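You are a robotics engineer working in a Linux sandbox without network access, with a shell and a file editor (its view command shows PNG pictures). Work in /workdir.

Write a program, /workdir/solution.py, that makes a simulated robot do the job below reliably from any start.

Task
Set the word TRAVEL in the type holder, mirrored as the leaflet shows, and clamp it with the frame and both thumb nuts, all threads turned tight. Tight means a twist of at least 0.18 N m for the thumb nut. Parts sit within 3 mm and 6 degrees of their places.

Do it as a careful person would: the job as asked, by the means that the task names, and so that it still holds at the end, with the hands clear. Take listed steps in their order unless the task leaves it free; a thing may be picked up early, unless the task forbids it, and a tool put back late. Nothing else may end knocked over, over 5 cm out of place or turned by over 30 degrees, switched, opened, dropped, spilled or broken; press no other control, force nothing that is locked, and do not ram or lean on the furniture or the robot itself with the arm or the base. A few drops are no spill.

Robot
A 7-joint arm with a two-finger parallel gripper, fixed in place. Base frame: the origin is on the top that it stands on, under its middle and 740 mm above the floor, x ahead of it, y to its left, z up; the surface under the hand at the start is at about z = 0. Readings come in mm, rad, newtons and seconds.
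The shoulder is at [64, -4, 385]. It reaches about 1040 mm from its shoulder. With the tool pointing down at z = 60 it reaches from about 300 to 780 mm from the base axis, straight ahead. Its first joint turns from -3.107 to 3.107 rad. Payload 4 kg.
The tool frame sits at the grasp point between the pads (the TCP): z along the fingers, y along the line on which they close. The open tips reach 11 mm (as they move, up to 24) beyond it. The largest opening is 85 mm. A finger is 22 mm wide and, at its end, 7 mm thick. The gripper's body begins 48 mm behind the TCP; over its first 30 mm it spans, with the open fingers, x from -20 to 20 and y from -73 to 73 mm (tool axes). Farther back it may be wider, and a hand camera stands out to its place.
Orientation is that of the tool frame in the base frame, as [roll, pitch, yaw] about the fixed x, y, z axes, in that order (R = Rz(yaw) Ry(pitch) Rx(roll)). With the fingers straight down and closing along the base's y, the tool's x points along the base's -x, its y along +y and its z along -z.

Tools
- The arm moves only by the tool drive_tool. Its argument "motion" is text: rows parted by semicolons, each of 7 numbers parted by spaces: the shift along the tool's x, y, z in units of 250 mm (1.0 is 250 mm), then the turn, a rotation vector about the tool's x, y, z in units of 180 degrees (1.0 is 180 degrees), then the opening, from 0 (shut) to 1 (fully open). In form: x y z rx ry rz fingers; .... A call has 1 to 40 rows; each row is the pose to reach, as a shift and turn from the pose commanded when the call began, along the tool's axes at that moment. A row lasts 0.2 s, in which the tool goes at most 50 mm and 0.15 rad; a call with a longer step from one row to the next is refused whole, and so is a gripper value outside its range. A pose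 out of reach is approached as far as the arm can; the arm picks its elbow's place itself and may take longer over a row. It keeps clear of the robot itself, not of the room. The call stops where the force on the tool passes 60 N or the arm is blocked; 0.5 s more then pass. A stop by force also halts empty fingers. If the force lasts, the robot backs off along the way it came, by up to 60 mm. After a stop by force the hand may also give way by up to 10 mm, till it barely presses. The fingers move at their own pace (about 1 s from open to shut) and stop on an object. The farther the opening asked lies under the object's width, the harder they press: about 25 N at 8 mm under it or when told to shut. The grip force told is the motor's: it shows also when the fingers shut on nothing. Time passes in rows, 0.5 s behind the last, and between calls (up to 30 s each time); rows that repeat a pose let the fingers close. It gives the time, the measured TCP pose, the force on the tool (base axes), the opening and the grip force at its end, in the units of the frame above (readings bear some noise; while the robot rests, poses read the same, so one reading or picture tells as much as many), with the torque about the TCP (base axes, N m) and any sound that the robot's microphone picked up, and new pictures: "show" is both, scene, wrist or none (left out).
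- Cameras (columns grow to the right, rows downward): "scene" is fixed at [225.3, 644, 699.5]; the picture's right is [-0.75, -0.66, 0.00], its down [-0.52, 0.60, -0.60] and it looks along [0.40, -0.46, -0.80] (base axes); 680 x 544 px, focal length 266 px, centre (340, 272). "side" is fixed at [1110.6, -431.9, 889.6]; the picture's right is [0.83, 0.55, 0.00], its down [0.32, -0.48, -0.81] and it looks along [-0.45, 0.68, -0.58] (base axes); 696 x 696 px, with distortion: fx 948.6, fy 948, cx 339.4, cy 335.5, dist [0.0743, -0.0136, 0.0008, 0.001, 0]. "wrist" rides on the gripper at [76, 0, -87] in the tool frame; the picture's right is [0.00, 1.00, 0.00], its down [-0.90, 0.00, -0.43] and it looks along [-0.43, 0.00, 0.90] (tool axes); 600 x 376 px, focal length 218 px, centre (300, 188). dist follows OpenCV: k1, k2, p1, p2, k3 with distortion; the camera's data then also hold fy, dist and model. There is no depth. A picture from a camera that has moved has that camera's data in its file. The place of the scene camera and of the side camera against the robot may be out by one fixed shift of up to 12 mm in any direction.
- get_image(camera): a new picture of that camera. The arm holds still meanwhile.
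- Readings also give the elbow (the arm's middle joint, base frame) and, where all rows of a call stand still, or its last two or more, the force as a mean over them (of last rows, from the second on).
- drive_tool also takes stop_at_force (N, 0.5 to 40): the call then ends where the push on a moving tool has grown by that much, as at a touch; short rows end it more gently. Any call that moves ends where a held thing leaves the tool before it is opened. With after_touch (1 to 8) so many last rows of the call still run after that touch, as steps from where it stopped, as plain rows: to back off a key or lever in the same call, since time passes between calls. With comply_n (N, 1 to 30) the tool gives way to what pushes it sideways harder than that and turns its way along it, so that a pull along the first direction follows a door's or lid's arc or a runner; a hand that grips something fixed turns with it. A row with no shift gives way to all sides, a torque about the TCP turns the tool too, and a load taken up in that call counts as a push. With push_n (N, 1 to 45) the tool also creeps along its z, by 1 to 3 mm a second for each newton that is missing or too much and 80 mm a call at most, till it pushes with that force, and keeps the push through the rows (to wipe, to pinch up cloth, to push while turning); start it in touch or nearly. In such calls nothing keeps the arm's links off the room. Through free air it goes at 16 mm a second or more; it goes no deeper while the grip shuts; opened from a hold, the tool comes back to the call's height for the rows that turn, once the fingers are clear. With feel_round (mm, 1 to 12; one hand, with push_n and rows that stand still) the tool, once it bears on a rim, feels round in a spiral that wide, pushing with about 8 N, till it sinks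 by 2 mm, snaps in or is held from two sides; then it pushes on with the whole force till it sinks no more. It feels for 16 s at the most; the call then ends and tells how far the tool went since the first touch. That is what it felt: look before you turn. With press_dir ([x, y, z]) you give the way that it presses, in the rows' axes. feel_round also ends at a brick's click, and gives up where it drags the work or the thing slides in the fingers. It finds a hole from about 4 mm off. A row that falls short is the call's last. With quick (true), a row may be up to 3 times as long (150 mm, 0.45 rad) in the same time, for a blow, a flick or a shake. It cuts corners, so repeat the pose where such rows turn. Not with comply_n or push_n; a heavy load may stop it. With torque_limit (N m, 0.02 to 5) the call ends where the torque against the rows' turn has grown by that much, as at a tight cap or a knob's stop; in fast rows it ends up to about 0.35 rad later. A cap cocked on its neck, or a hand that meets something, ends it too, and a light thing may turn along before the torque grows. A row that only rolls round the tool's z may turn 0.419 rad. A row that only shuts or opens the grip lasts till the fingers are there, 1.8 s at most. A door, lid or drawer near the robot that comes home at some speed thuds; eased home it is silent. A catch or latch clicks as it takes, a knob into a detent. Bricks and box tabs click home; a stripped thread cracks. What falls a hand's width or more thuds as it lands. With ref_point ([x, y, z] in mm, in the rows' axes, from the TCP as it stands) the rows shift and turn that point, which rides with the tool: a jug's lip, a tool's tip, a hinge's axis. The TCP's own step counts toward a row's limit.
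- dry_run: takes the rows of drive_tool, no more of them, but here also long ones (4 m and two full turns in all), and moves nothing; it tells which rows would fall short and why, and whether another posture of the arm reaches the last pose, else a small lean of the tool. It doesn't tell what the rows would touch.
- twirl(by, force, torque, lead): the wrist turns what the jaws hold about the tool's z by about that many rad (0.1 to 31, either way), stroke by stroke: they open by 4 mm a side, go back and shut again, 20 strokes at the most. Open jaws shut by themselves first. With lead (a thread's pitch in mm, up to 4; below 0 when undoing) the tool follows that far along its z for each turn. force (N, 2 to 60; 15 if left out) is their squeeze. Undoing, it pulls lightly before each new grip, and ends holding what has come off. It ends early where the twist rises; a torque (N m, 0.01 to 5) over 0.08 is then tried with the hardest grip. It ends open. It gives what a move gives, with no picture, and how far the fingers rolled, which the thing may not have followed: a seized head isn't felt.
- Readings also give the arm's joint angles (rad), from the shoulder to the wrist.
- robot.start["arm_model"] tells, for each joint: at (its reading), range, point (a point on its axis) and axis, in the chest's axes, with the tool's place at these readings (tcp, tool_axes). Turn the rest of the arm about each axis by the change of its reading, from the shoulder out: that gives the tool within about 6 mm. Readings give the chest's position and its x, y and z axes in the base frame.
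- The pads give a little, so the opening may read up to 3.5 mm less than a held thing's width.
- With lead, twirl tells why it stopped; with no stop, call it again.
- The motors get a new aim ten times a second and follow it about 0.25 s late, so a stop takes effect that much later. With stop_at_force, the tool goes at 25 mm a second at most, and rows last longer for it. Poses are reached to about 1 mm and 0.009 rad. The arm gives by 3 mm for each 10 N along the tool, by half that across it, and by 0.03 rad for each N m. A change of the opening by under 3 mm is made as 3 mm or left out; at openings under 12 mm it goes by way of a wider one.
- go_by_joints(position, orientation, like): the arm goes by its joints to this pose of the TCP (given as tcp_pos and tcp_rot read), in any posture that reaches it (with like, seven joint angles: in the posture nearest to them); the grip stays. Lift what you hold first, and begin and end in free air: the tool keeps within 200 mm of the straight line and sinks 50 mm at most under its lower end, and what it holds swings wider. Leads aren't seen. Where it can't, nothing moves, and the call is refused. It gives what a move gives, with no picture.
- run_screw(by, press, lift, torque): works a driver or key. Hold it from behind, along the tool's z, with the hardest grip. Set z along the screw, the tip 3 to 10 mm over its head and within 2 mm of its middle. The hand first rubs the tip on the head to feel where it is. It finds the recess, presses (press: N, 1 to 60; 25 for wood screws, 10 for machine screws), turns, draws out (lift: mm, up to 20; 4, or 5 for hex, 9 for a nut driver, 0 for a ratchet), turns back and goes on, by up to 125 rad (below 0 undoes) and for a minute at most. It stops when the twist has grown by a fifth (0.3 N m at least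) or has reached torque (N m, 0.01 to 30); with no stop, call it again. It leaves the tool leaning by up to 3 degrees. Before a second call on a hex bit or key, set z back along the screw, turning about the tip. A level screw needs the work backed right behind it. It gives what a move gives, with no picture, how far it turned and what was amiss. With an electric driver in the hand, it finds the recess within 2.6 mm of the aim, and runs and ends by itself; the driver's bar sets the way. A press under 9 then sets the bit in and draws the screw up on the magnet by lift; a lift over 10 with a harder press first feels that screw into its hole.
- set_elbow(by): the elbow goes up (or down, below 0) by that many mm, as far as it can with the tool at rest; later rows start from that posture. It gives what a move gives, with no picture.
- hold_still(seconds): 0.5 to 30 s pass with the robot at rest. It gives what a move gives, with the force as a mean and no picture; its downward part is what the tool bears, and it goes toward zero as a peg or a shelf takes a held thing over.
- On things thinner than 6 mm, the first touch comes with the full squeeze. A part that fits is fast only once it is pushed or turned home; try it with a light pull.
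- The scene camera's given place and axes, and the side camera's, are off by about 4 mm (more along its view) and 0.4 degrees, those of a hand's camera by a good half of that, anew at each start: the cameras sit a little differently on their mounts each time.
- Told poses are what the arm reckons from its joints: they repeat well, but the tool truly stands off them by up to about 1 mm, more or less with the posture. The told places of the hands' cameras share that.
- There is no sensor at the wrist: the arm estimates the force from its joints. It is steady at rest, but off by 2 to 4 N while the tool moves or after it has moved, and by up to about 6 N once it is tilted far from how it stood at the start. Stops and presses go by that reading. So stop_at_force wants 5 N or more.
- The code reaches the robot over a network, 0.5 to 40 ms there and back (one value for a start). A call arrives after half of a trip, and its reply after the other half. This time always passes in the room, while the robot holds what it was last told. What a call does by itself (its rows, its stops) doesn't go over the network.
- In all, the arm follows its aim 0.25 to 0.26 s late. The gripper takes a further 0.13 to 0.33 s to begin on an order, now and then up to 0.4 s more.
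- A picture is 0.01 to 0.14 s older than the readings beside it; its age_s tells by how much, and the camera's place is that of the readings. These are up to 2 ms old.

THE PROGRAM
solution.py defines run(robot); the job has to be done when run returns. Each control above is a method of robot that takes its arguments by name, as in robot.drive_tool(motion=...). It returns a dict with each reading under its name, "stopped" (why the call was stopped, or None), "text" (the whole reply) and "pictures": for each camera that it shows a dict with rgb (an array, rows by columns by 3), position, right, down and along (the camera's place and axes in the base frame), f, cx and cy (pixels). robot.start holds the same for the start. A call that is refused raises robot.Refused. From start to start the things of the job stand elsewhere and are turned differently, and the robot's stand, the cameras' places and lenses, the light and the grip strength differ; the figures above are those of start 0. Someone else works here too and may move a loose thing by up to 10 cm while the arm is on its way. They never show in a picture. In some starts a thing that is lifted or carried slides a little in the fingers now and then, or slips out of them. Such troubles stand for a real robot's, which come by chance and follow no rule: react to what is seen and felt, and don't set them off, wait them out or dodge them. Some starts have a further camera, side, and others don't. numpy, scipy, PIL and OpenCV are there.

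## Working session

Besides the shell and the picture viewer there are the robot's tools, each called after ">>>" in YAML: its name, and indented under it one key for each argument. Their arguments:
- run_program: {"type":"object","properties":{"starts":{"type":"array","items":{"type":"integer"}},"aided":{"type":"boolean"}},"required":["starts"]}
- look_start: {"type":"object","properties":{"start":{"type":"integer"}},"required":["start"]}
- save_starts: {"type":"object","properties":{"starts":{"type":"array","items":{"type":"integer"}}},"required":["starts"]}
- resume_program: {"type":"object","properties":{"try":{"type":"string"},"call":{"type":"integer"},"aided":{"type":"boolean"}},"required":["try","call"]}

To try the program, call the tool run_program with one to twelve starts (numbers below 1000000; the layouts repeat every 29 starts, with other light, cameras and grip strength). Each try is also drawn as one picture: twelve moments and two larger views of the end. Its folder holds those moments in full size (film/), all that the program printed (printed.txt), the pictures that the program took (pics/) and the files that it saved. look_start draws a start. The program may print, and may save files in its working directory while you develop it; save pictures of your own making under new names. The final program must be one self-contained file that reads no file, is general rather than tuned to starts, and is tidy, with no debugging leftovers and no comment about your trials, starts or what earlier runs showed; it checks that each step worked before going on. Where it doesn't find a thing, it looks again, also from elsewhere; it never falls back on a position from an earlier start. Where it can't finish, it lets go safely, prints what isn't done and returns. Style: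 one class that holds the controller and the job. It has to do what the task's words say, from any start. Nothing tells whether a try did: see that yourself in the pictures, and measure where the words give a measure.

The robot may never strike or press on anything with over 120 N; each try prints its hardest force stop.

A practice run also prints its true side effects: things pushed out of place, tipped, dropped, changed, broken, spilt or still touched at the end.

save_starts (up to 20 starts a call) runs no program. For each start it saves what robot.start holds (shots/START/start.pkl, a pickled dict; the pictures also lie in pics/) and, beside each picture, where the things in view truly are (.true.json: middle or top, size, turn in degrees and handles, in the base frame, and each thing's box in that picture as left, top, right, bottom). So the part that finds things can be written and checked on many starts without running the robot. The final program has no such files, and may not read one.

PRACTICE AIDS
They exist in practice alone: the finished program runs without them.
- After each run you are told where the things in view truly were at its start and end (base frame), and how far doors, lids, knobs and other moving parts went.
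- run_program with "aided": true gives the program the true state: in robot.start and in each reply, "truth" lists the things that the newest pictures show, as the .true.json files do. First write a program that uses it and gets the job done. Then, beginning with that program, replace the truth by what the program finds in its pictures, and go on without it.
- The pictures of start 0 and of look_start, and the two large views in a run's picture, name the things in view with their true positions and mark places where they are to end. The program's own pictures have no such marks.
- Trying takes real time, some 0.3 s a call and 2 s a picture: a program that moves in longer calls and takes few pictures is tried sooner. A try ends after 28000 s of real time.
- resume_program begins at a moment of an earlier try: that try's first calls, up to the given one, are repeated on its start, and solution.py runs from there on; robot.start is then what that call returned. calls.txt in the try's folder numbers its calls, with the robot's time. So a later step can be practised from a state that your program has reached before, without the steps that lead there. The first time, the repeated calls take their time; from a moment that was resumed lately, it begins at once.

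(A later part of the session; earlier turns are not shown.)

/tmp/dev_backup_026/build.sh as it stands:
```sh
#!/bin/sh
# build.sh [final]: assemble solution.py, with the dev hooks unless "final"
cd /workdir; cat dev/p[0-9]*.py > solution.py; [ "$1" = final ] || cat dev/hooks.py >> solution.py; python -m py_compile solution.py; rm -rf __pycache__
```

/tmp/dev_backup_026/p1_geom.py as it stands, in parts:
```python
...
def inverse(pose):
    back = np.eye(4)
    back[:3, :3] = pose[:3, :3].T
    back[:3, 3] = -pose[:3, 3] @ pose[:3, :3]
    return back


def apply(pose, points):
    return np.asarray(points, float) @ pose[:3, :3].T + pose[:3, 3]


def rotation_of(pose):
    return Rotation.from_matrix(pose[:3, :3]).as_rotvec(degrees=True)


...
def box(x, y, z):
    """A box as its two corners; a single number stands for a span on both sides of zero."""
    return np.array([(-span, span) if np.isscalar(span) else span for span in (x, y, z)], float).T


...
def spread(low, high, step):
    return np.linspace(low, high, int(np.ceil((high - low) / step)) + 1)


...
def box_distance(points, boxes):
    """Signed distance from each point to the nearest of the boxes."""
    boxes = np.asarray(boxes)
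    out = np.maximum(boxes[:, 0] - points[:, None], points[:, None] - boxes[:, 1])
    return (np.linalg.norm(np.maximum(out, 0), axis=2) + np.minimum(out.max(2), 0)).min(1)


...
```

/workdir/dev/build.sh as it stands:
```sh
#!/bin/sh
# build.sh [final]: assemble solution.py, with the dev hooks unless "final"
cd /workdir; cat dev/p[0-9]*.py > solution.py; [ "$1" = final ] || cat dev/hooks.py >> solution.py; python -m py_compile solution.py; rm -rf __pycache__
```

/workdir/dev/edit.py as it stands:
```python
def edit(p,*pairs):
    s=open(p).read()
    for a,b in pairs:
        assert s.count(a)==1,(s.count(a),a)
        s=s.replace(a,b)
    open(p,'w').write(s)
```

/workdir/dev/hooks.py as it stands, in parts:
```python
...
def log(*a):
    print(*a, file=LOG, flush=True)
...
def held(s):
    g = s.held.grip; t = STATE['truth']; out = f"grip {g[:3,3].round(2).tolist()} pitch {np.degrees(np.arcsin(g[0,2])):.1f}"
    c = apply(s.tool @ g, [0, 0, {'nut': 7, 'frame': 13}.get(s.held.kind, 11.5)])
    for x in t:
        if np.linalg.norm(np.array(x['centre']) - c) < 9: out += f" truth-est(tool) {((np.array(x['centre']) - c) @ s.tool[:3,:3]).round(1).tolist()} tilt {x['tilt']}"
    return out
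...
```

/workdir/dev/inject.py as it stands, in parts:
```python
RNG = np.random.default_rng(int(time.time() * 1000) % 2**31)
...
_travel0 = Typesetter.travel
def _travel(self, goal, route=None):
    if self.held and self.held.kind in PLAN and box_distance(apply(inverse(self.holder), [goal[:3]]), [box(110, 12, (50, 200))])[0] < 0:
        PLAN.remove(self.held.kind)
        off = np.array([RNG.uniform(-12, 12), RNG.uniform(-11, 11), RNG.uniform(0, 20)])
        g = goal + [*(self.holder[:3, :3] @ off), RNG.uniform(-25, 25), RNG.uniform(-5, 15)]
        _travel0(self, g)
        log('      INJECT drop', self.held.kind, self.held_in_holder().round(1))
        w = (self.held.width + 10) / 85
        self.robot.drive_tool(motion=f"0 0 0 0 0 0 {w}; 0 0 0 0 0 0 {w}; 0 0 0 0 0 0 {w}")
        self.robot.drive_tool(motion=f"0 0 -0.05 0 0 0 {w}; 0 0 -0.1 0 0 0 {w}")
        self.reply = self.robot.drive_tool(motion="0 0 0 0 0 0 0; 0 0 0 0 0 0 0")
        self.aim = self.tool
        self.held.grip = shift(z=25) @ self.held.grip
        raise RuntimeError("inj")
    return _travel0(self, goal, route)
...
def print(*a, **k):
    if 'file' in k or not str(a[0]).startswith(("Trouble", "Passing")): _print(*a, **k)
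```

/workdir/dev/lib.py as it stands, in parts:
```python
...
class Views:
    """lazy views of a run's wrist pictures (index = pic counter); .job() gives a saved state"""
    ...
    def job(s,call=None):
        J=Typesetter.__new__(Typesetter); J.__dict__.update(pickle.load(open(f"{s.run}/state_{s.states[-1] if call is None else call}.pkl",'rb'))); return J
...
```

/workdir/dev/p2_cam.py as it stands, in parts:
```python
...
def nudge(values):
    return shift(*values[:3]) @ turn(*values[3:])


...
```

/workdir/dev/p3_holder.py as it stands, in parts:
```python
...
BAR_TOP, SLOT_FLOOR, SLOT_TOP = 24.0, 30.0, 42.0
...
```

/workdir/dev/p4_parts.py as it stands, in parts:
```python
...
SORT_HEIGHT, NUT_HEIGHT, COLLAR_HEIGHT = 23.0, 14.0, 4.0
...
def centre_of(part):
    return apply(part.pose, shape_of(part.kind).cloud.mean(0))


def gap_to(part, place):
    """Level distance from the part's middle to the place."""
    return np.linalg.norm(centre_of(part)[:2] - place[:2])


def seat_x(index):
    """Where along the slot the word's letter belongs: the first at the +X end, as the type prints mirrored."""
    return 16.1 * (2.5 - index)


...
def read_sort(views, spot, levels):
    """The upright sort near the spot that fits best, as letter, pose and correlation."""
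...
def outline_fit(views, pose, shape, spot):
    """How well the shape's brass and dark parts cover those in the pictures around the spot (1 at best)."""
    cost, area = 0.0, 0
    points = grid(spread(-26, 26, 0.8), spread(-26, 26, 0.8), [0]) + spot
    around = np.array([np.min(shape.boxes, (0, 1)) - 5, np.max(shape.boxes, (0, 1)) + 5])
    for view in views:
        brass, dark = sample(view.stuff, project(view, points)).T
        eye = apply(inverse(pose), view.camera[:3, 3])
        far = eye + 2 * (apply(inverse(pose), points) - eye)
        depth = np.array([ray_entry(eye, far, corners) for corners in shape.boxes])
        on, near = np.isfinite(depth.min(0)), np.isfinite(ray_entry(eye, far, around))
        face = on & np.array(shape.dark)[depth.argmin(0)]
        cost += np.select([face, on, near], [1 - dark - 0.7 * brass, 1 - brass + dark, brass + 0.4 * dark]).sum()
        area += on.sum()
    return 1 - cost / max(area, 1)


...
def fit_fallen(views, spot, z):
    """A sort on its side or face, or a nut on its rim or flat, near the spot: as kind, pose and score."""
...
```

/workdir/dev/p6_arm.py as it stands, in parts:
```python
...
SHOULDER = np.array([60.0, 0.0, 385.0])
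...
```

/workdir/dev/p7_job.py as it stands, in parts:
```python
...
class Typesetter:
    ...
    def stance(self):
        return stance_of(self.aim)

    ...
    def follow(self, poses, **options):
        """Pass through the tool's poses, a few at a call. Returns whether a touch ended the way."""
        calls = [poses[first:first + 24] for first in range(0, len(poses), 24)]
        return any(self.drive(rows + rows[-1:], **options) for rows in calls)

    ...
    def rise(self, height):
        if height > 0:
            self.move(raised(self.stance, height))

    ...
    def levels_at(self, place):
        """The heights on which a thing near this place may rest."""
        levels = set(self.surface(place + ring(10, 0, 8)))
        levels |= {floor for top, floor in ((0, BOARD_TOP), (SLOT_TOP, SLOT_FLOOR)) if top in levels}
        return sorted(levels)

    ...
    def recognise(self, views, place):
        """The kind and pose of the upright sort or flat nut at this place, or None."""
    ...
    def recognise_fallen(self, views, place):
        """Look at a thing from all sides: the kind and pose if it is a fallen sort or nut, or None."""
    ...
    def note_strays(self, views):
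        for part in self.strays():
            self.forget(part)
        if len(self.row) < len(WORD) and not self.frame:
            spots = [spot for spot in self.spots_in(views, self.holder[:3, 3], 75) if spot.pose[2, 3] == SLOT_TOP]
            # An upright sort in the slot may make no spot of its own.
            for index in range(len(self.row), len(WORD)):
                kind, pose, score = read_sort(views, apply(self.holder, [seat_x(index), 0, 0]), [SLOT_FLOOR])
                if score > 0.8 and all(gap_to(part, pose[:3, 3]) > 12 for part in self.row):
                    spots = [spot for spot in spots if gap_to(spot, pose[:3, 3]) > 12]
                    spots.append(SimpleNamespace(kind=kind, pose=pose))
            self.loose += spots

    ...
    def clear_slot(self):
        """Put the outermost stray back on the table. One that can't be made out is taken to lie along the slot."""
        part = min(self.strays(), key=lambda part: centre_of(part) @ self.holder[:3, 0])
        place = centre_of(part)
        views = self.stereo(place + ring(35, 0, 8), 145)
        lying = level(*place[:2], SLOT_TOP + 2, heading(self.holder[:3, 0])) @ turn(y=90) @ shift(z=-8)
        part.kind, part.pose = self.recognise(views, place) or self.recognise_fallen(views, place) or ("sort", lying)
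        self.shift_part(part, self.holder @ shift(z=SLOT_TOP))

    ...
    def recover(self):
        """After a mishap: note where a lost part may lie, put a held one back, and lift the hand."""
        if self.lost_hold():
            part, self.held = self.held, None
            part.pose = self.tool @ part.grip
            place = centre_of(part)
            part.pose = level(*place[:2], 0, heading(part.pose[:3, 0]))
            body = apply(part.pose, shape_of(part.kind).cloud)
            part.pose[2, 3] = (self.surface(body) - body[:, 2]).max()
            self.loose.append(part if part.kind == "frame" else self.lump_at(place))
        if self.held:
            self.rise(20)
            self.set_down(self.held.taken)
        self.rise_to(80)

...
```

View /tmp/a.png

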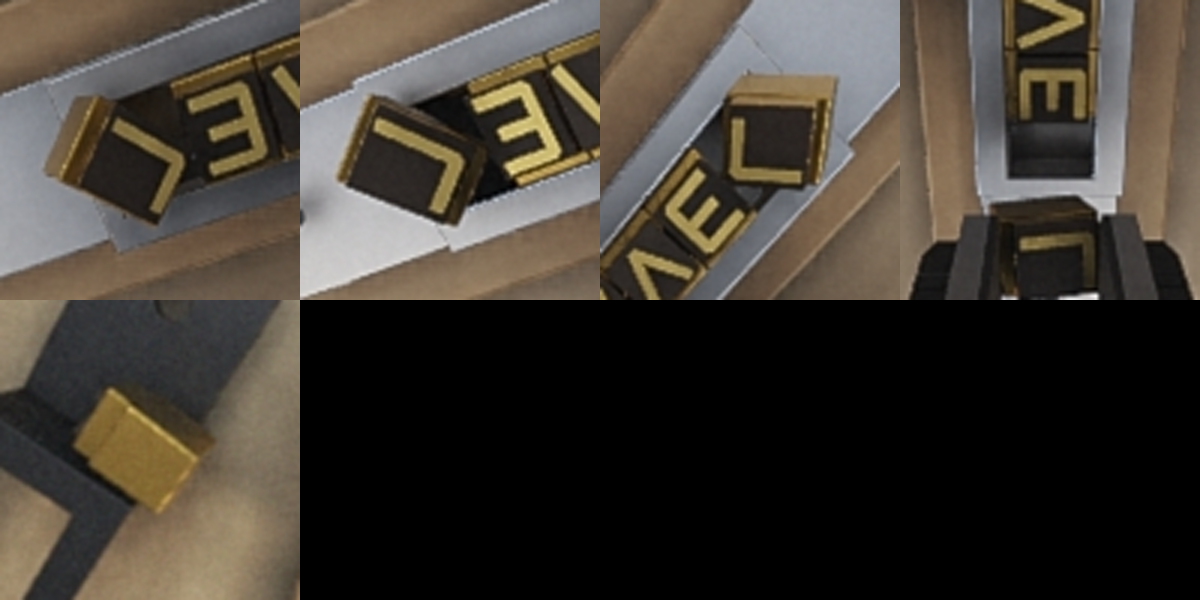

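```bash
cd /workdir && grep -n "^def straight" -A8 dev/p6_arm.py | cut -d- -f2-; grep -n "^def sweep" -A8 dev/p6_arm.py | cut -d- -f2-; grep -n "^def nudge" -A3 dev/p1_geom.py | cut -d- -f2-;  grep -n "^def fit_glyph" dev/p4_parts.py; python - <<'E'
exec(open('dev/edit.py').read())
edit('dev/p7_job.py',('''                kind, pose, score = read_sort(views, apply(self.holder, [seat_x(index), 0, 0]), [SLOT_FLOOR])
                if score > 0.8 and''','''                place = apply(self.holder, [seat_x(index), 0, 0])
                kind, pose, score = read_sort(views, place, spread(SLOT_FLOOR, SLOT_FLOOR + SORT_HEIGHT, 8))
                if score > 0.72 and'''),
('''        calls = [poses[first:first + 24] for first in range(0, len(poses), 24)]
''','''        lead = inverse(self.aim) @ poses[0]
        shares = np.linspace(0, 1, 2 + int(np.linalg.norm(rotation_of(lead)) / 8.2))[1:-1]
        poses = [self.aim @ nudge(share * np.r_[lead[:3, 3], rotation_of(lead)]) for share in shares] + poses
        calls = [poses[first:first + 24] for first in range(0, len(poses), 24)]
'''),
('''        if self.held:
            self.rise(20)
''','''        if self.held:
            self.missed.append(self.held.taken)
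            self.rise(20)
'''),
('''        """Pass through the tool's poses, a few at a call. Returns whether a touch ended the way."""''',
'''        """Turn to the first of the tool's poses and pass through them all. Returns whether a touch ended the way."""'''))
edit('dev/p4_parts.py',('''        cost += np.select([face, on, near], [1 - dark - 0.7 * brass, 1 - brass + dark, brass + 0.4 * dark]).sum()
''','''        alone = np.clip(1.2 - 4 * dark[~near].mean(), 0, 1)  # beside the frame or the holder, dark tells nothing
        cost += np.select([face, on, near], [1 - dark - 0.7 * brass, 1 - brass + dark, brass + 0.4 * alone * dark]).sum()
'''))
E
cat > /tmp/t2.py <<'E'
exec(open('/workdir/dev/lib.py').read())
V=Views('038_start141'); c=apply(V.st.holder,[41,-80,14])
print(fit_fallen([V[116],V[117]],c[:2],2)[::2])
V=Views('038_start138'); J=V.job(701); views=[V[199],V[200]]
for i in (5,):
    k,p,s=read_sort(views,apply(J.holder,[seat_x(i),0,0]),spread(30,53,8)); print(k,s,apply(inverse(J.holder),p[:3,3]))
import re,gc
best=[]
for d in sorted(glob.glob('/workdir/runs/035_start*'))[:7]:
    run=os.path.basename(d); V=Views(run); L=open(d+'/log.txt').read().split('\n')
    heads=[(l.split()[0],int(re.search(r'call=(\d+)',l)[1]),int(re.search(r'pic=(\d+)',l)[1])) for l in L if re.match(r'^[a-z_]+ \[',l)]
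    for a,b in zip(heads,heads[1:]):
        if a[0]=='check_holder' and b[0] in('set_sort',):
            J=V.job(b[1]); views=[V[b[2]-1],V[b[2]]]
            for i in range(len(J.row),6):
                k,p,s=read_sort(views,apply(J.holder,[seat_x(i),0,0]),spread(30,53,8))
                if all(gap_to(q,p[:3,3])>12 for q in J.row): best.append(round(float(s),2))
print(len(best),sorted(best)[-10:])
E
python /tmp/t2.py
```

```text
109:def straight(start, goal, step):
    """The tool's poses on the straight way from one stance to another."""
    return [tool_pose(stance) for stance in between(start, start + change(start, goal), [step] * 3 + [5, 5])]


def sweep(a, b):
    """The tool's poses on the way from one posture to another, with all joints turning evenly."""
    return [tool_at(joints) for joints in between(np.array(a), np.array(b), [1.2] * 4 + [2, 2, 4])]

114:def sweep(a, b):
    """The tool's poses on the way from one posture to another, with all joints turning evenly."""
    return [tool_at(joints) for joints in between(np.array(a), np.array(b), [1.2] * 4 + [2, 2, 4])]


def plan_route(start, joints, goal, opening, cloud, held, floor, allowed=lambda place: True):
    """A way by the joints from the start stance to near the goal: up and across, by a detour if need be.

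    The hand keeps above the floor height, off the cloud of obstacles and to the allowed places.
107:def fit_glyph(views, pose, letter, free=(0, 1, 2, 5)):
('sort', np.float64(0.8651613573592808))
L 0.9566071177085056 [-39.15  -0.25  39.24]
91 [0.65, 0.66, 0.66, 0.67, 0.67, 0.68, 0.68, 0.68, 0.69, 0.69]
```

```bash
cd /workdir && sed -i 's/if score > 0.72 and/if score > 0.8 and/' dev/p7_job.py && sh dev/build.sh && awk 'length>120 {print FILENAME": "FNR}' dev/p*.py; cat > dev/fallentest.py <<'E'
exec(open('/workdir/dev/lib.py').read())
import re,gc
res=[]
for d in sorted(glob.glob('/workdir/runs/03[0568]_start*')):
    run=os.path.basename(d); V=Views(run); L=open(d+'/log.txt').read().split('\n'); n=0
    for a,b in zip(L,L[1:]):
        m=re.search(r'recognise_fallen \[\[<view>, <view>\], \[([^\]]*)\]\].*pic=(\d+)',a)
        if m and not re.match(r'\s+-> \[(sort|nut),',b) and n<3:
            n+=1; c=np.array(eval(m[1])); p=int(m[2]); J=V.st; J.frame=None
            k,pose,s=fit_fallen([V[p-1],V[p]],c[:2],J.levels_at(c)[-1]-4)
            res.append((round(float(s),2),run,p,apply(inverse(J.holder),c).round().tolist()[:2],k))
    gc.collect()
res.sort(reverse=True); print(len(res))
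for r in res[:12]: print(r)
E
timeout 570 python dev/fallentest.py
```

```text
dev/p4_parts.py: 164
43
(0.76, '038_start143', 97, [-6.0, -2.0], 'sort')
(0.76, '038_start142', 39, [34.0, -0.0], 'sort')
(0.72, '038_start140', 70, [21.0, -3.0], 'sort')
(0.72, '038_start139', 79, [2.0, 2.0], 'nut')
(0.7, '038_start138', 41, [6.0, 2.0], 'sort')
(0.67, '036_start220', 117, [-31.0, -2.0], 'sort')
(0.64, '038_start142', 82, [9.0, 0.0], 'sort')
(0.58, '038_start143', 39, [30.0, 4.0], 'sort')
(0.42, '038_start140', 105, [-0.0, 3.0], 'nut')
(0.38, '036_start215', 29, [-416.0, 119.0], 'nut')
(0.36, '030_start121', 97, [37.0, 88.0], 'sort')
(0.3, '036_start220', 176, [-412.0, 118.0], 'sort')
```

```bash
cd /workdir && python - <<'E'
exec(open('dev/edit.py').read())
edit('dev/p7_job.py',('''        part.kind, part.pose = self.recognise(views, place) or self.recognise_fallen(views, place) or ("sort", lying)
''','''        seen = self.recognise(views, place) or self.recognise_fallen(views, place)
        part.kind, part.pose = seen if seen and seen[0] != "nut" else ("sort", lying)
'''))
edit('dev/p4_parts.py',('''        alone = np.clip(1.2 - 4 * dark[~near].mean(), 0, 1)  # beside the frame or the holder, dark tells nothing
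        cost += np.select([face, on, near], [1 - dark - 0.7 * brass, 1 - brass + dark, brass + 0.4 * alone * dark]).sum()
''','''        telling = np.clip(0.5 - 1.6 * dark[~near].mean(), 0, 0.4)  # beside the frame or the holder, dark tells nothing
        cost += np.select([face, on, near], [1 - dark - 0.7 * brass, 1 - brass + dark, brass + telling * dark]).sum()
'''))
s=open('dev/slot_inject.py').read()
a=s.index("        off = np"); b=s.index("        _travel0(self, g)")
s=s[:a]+'''        fr = [p for p in self.loose if p.kind == "frame"]
        near = [p for p in self.loose if p.kind != "frame" and box_distance(apply(inverse(self.holder), [centre_of(p)]), [box((-380, 200), (-170, 100), 99)])[0] < 0]
        how = RNG.choice(["frame", "frame", "plate", "handle", "part"])
        if how == "frame" and fr: c = apply(fr[0].pose, [RNG.uniform(-110, 110), RNG.uniform(-22, 22), 0])
        elif how == "handle": c = apply(self.holder, [RNG.uniform(-20, 20), RNG.uniform(25, 70), 0])
        elif how == "part" and near: c = centre_of(near[RNG.integers(len(near))]) + [*RNG.uniform(-22, 22, 2), 0]
        else: how = "plate"; c = apply(self.holder, [RNG.uniform(-125, 125), RNG.choice([-1, 1]) * RNG.uniform(18, 42), 0])
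        if apply(inverse(self.holder), c)[1] < -165 or np.linalg.norm(c[:2] - SHOULDER[:2]) > 730: c = apply(self.holder, [RNG.uniform(-125, 125), -RNG.uniform(18, 42), 0])
        g = self.stance.copy(); g[:2] = c[:2]; g[2] = RNG.uniform(85, 100); g[3] += RNG.uniform(-25, 25); g[4] = RNG.uniform(0, 15)
        log('      INJECT', how)
'''+s[b:]
open('dev/odd_inject.py','w').write(s)
E
cp dev/odd_inject.py dev/inject.py; sh dev/build.sh
```

```text
(no output)
```

>>> run_program:
  starts: [144,145,146,147,148,149]
  aided: true

```text
start 144: the program ran to its end; ended at 2971 s after 1691 calls; force stops 0; side effects: none; picture: runs/039_start144/film.png
truly, at the start (base frame, mm): letter t sort middle [387.0, -641.0, 12.0], turned -92.0 degrees; letter r sort middle [366.0, -526.0, 12.0], turned -142.0 degrees; letter a sort middle [171.0, -214.0, 12.0], turned 45.0 degrees; letter v sort middle [410.0, -387.0, 12.0], turned -177.0 degrees; letter e sort middle [80.0, -390.0, 12.0], turned 135.0 degrees; letter l sort middle [346.0, -612.0, 12.0], turned -72.0 degrees; clamp frame middle [564.0, -602.0, 13.0], turned -4.0 degrees; thumb nut middle [517.0, -331.0, 7.0], turned -135.0 degrees; thumb nut middle [486.0, -528.0, 7.0], turned 86.0 degrees; leaflet middle [436.0, -178.0, 133.0], turned 2.0 degrees; letter f sort middle [259.0, -452.0, 18.0], turned 0.0 degrees
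truly, at the end (base frame, mm): letter t sort middle [491.0, -455.0, 42.0], turned 0.0 degrees; letter r sort middle [475.0, -455.0, 42.0], turned 0.0 degrees; letter a sort middle [459.0, -455.0, 42.0], turned 0.0 degrees; letter v sort middle [443.0, -455.0, 42.0], turned 0.0 degrees; letter e sort middle [427.0, -455.0, 42.0], turned 0.0 degrees; letter l sort middle [411.0, -455.0, 42.0], turned 0.0 degrees; clamp frame middle [564.0, -602.0, 13.0], turned -4.0 degrees; thumb nut middle [517.0, -331.0, 7.0], turned -135.0 degrees; thumb nut middle [486.0, -528.0, 7.0], turned 86.0 degrees; letter f sort middle [259.0, -451.0, 18.0], turned 0.0 degrees; letter k sort middle [259.0, -564.0, 18.0], turned 0.0 degrees; type board middle [235.0, -480.0, 5.0], turned 0.0 degrees; leaflet middle [436.0, -178.0, 133.0], turned 2.0 degrees; knobbed cover middle [35.0, -335.0, 9.0], turned -180.0 degrees
The word is set and clamped.
cpu 556 t 2971 calls 1691 pics 602 arm 145

start 145: the program ran to its end; ended at 2034 s after 1081 calls; force stops 0; side effects: none; picture: runs/039_start145/film.png
truly, at the start (base frame, mm): letter t sort middle [399.0, 274.0, 18.0], turned 42.0 degrees; letter r sort middle [326.0, 181.0, 12.0], turned -38.0 degrees; letter a sort middle [417.0, 318.0, 18.0], turned 149.0 degrees; letter v sort middle [620.0, 317.0, 12.0], turned 46.0 degrees; letter e sort middle [494.0, 155.0, 12.0], turned -124.0 degrees; letter l sort middle [609.0, 396.0, 12.0], turned -117.0 degrees; clamp frame middle [570.0, 569.0, 13.0], turned -89.0 degrees; thumb nut middle [580.0, 746.0, 7.0], turned 125.0 degrees; thumb nut middle [537.0, 384.0, 7.0], turned -149.0 degrees; cross divider middle [275.0, -85.0, 19.0], turned 0.0 degrees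; cross divider middle [275.0, -45.0, 19.0], turned 0.0 degrees; cross divider middle [275.0, -125.0, 19.0], turned 0.0 degrees; long divider middle [275.0, -5.0, 19.0], turned 0.0 degrees; knobbed cover middle [335.0, 85.0, 9.0], turned -90.0 degrees; divider rest middle [275.0, -65.0, 7.0], turned -90.0 degrees; stud box middle [255.0, 85.0, 10.0], turned -90.0 degrees
truly, at the end (base frame, mm): letter t sort middle [455.0, 541.0, 42.0], turned 90.0 degrees; letter r sort middle [455.0, 525.0, 42.0], turned 90.0 degrees; letter a sort middle [455.0, 509.0, 42.0], turned 90.0 degrees; letter v sort middle [455.0, 493.0, 42.0], turned 90.0 degrees; letter e sort middle [455.0, 477.0, 42.0], turned 90.0 degrees; letter l sort middle [455.0, 460.0, 42.0], turned 90.0 degrees; clamp frame middle [570.0, 569.0, 13.0], turned -88.0 degrees; thumb nut middle [580.0, 746.0, 7.0], turned 125.0 degrees; thumb nut middle [537.0, 384.0, 7.0], turned -149.0 degrees; letter f sort middle [452.0, 309.0, 18.0], turned 90.0 degrees; letter k sort middle [564.0, 309.0, 18.0], turned 90.0 degrees; type board middle [480.0, 285.0, 5.0], turned 90.0 degrees; leaflet middle [200.0, 493.0, 133.0], turned 93.0 degrees
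The word is set and clamped.
cpu 294 t 2034 calls 1081 pics 331 arm 94

start 146: the program ran to its end; ended at 3265 s after 2173 calls; force stops 0; side effects: type a on the floor; picture: runs/039_start146/film.png
truly, at the start (base frame, mm): letter t sort middle [382.0, -415.0, 12.0], turned -76.0 degrees; letter r sort middle [445.0, -47.0, 12.0], turned 71.0 degrees; letter a sort middle [291.0, -244.0, 12.0], turned 40.0 degrees; letter v sort middle [586.0, -205.0, 12.0], turned -123.0 degrees; letter e sort middle [466.0, -397.0, 8.0], turned 76.0 degrees; letter l sort middle [638.0, -247.0, 12.0], turned -114.0 degrees; clamp frame middle [702.0, -104.0, 13.0], turned 46.0 degrees; thumb nut middle [560.0, -246.0, 7.0], turned 75.0 degrees; thumb nut middle [525.0, 9.0, 7.0], turned 114.0 degrees; cross divider middle [57.0, -332.0, 19.0], turned -45.0 degrees; long divider middle [85.0, -304.0, 19.0], turned -45.0 degrees; cross divider middle [28.0, -361.0, 19.0], turned -45.0 degrees; knobbed cover middle [191.0, -283.0, 9.0], turned -135.0 degrees; divider rest middle [42.0, -346.0, 7.0], turned -135.0 degrees; cross divider middle [0.0, -389.0, 19.0], turned -45.0 degrees; stud box middle [134.0, -226.0, 10.0], turned -135.0 degrees
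truly, at the end (base frame, mm): letter t sort middle [598.0, -46.0, 42.0], turned 45.0 degrees; letter r sort middle [586.0, -57.0, 42.0], turned 45.0 degrees; letter a sort middle [715.0, 374.0, -732.0], turned 176.0 degrees; letter v sort middle [586.0, -205.0, 12.0], turned -123.0 degrees; letter e sort middle [411.0, -404.0, 12.0], turned -104.0 degrees; letter l sort middle [638.0, -247.0, 12.0], turned -114.0 degrees; clamp frame middle [702.0, -104.0, 13.0], turned 46.0 degrees; thumb nut middle [560.0, -246.0, 7.0], turned 75.0 degrees; thumb nut middle [525.0, 9.0, 7.0], turned 114.0 degrees; leaflet middle [354.0, 53.0, 133.0], turned 47.0 degrees; letter f sort middle [432.0, -207.0, 18.0], turned 45.0 degrees; type board middle [435.0, -244.0, 5.0], turned 45.0 degrees; letter k sort middle [511.0, -286.0, 18.0], turned 45.0 degrees; knobbed cover middle [191.0, -283.0, 9.0], turned -135.0 degrees; stud box middle [134.0, -226.0, 10.0], turned -135.0 degrees; cufflink pad middle [78.0, -170.0, 13.0], turned -135.0 degrees
Not done: set the A, set the V, set the E, set the L.
cpu 507 t 3265 calls 2171 pics 900 arm 90

start 147: the program ran to its end; ended at 4953 s after 2931 calls; force stops 0; side effects: none; picture: runs/039_start147/film.png
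truly, at the start (base frame, mm): letter t sort middle [402.0, -257.0, 12.0], turned 51.0 degrees; letter r sort middle [514.0, -9.0, 12.0], turned 83.0 degrees; letter a sort middle [567.0, -310.0, 12.0], turned 43.0 degrees; letter v sort middle [621.0, -189.0, 12.0], turned -51.0 degrees; letter e sort middle [493.0, -389.0, 12.0], turned 99.0 degrees; letter l sort middle [465.0, -342.0, 12.0], turned -154.0 degrees; clamp frame middle [718.0, -96.0, 13.0], turned 74.0 degrees; thumb nut middle [689.0, 188.0, 7.0], turned -151.0 degrees; thumb nut middle [605.0, 70.0, 7.0], turned 82.0 degrees; letter k sort middle [547.0, -251.0, 18.0], turned 45.0 degrees; type board middle [470.0, -209.0, 5.0], turned 45.0 degrees; letter f sort middle [467.0, -172.0, 18.0], turned 45.0 degrees; knobbed cover middle [226.0, -247.0, 9.0], turned -135.0 degrees; leaflet middle [369.0, 76.0, 133.0], turned 37.0 degrees
truly, at the end (base frame, mm): letter t sort middle [634.0, -10.0, 42.0], turned 45.0 degrees; letter r sort middle [622.0, -21.0, 42.0], turned 45.0 degrees; letter a sort middle [611.0, -33.0, 42.0], turned 45.0 degrees; letter v sort middle [729.0, -88.0, 30.0], turned -20.0 degrees; letter e sort middle [493.0, -389.0, 12.0], turned 99.0 degrees; letter l sort middle [465.0, -342.0, 12.0], turned -154.0 degrees; clamp frame middle [724.0, -98.0, 13.0], turned 70.0 degrees; thumb nut middle [689.0, 188.0, 7.0], turned -151.0 degrees; thumb nut middle [605.0, 70.0, 7.0], turned 82.0 degrees; leaflet middle [369.0, 76.0, 133.0], turned 37.0 degrees; letter f sort middle [463.0, -168.0, 18.0], turned 46.0 degrees; type board middle [470.0, -209.0, 5.0], turned 45.0 degrees; letter k sort middle [547.0, -251.0, 18.0], turned 45.0 degrees; knobbed cover middle [226.0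, -247.0, 9.0], turned -135.0 degrees; stud box middle [170.0, -191.0, 10.0], turned -135.0 degrees; cufflink pad middle [113.0, -134.0, 13.0], turned -135.0 degrees
Not done: set the V, set the E, set the L.
cpu 1010 t 4953 calls 2931 pics 1168 arm 126

start 148: the program ran to its end; ended at 3393 s after 1916 calls; force stops 0; side effects: none; picture: runs/039_start148/film.png
truly, at the start (base frame, mm): letter t sort middle [342.0, 388.0, 12.0], turned 162.0 degrees; letter r sort middle [416.0, 267.0, 18.0], turned 82.0 degrees; letter a sort middle [576.0, 277.0, 18.0], turned 14.0 degrees; letter v sort middle [401.0, 173.0, 12.0], turned 33.0 degrees; letter e sort middle [613.0, 424.0, 12.0], turned 14.0 degrees; letter l sort middle [531.0, 176.0, 12.0], turned -125.0 degrees; clamp frame middle [555.0, 584.0, 13.0], turned -70.0 degrees; thumb nut middle [644.0, 562.0, 7.0], turned 52.0 degrees; thumb nut middle [351.0, 432.0, 7.0], turned -111.0 degrees; leaflet middle [189.0, 425.0, 133.0], turned 94.0 degrees
truly, at the end (base frame, mm): letter t sort middle [455.0, 541.0, 42.0], turned 90.0 degrees; letter r sort middle [455.0, 525.0, 42.0], turned 90.0 degrees; letter a sort middle [455.0, 509.0, 42.0], turned 90.0 degrees; letter v sort middle [455.0, 493.0, 42.0], turned 90.0 degrees; letter e sort middle [455.0, 477.0, 42.0], turned 90.0 degrees; letter l sort middle [455.0, 460.0, 42.0], turned 90.0 degrees; clamp frame middle [555.0, 584.0, 13.0], turned -70.0 degrees; thumb nut middle [644.0, 562.0, 7.0], turned 52.0 degrees; thumb nut middle [351.0, 432.0, 7.0], turned -111.0 degrees; leaflet middle [189.0, 425.0, 133.0], turned 94.0 degrees; letter f sort middle [447.0, 315.0, 18.0], turned 92.0 degrees; type board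 middle [475.0, 291.0, 5.0], turned 92.0 degrees; letter k sort middle [559.0, 318.0, 18.0], turned 92.0 degrees
The word is set and clamped.
cpu 654 t 3393 calls 1916 pics 726 arm 135

start 149: the program ran to its end; ended at 3628 s after 2267 calls; force stops 0; side effects: type v on the floor; picture: runs/039_start149/film.png
truly, at the start (base frame, mm): letter t sort middle [564.0, -221.0, 12.0], turned 60.0 degrees; letter r sort middle [494.0, -405.0, 12.0], turned -53.0 degrees; letter a sort middle [426.0, -284.0, 18.0], turned 97.0 degrees; letter v sort middle [650.0, -211.0, 12.0], turned -103.0 degrees; letter e sort middle [413.0, -379.0, 12.0], turned 51.0 degrees; letter l sort middle [275.0, -179.0, 12.0], turned 135.0 degrees; clamp frame middle [744.0, -100.0, 13.0], turned 36.0 degrees; thumb nut middle [775.0, 103.0, 7.0], turned -153.0 degrees; thumb nut middle [570.0, 60.0, 7.0], turned -131.0 degrees; type board middle [435.0, -244.0, 5.0], turned 45.0 degrees; letter k sort middle [511.0, -286.0, 18.0], turned 45.0 degrees; letter f sort middle [432.0, -207.0, 18.0], turned 45.0 degrees; knobbed cover middle [191.0, -283.0, 9.0], turned -135.0 degrees; long divider middle [85.0, -304.0, 19.0], turned -45.0 degrees; stud box middle [134.0, -226.0, 10.0], turned -135.0 degrees; cross divider middle [57.0, -332.0, 19.0], turned -45.0 degrees
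truly, at the end (base frame, mm): letter t sort middle [598.0, -45.0, 42.0], turned 45.0 degrees; letter r sort middle [587.0, -57.0, 42.0], turned 45.0 degrees; letter a sort middle [576.0, -68.0, 42.0], turned 45.0 degrees; letter v sort middle [989.0, 1324.0, -730.0], turned -79.0 degrees; letter e sort middle [413.0, -379.0, 12.0], turned 51.0 degrees; letter l sort middle [275.0, -179.0, 12.0], turned 135.0 degrees; clamp frame middle [744.0, -100.0, 13.0], turned 36.0 degrees; thumb nut middle [775.0, 103.0, 7.0], turned -153.0 degrees; thumb nut middle [570.0, 60.0, 7.0], turned -131.0 degrees; leaflet middle [378.0, 115.0, 133.0], turned 34.0 degrees; letter f sort middle [432.0, -207.0, 18.0], turned 45.0 degrees; type board middle [435.0, -244.0, 5.0], turned 45.0 degrees; letter k sort middle [511.0, -286.0, 18.0], turned 45.0 degrees; knobbed cover middle [191.0, -283.0, 9.0], turned -135.0 degrees; stud box middle [134.0, -226.0, 10.0], turned -135.0 degrees
Not done: set the V, set the E, set the L.
cpu 519 t 3628 calls 2267 pics 919 arm 127
```

```bash
cd /workdir && ls dev && wc -l solution.py dev/p*.py
```

```text
base.py
build.sh
drop_inject.py
e1.py
e2.py
e3.py
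e4.py
e5.py
e6.py
edit.py
exp.json
exp_arm.txt
exp_nut.py
exp_refuse.txt
fallentest.py
fitdims.py
framedata.pkl
framedata.py
frames_test.py
frametest.py
heldtest.py
hooks.py
inject.py
layouts.py
lg.sh
lib.py
mc.py
mine.py
nutflip.py
odd_inject.py
old_p6.txt
old_p7.txt
old_p7b.txt
p1_geom.py
p2_cam.py
p3_holder.py
p4_parts.py
p5_leaflet.py
p6_arm.py
p7_job.py
regress.py
resume.txt
slot_inject.py
straytest.py
util.py
zstat.py
  1824 solution.py
   127 dev/p1_geom.py
   148 dev/p2_cam.py
    43 dev/p3_holder.py
   245 dev/p4_parts.py
    53 dev/p5_leaflet.py
   238 dev/p6_arm.py
   875 dev/p7_job.py
  3553 total
```

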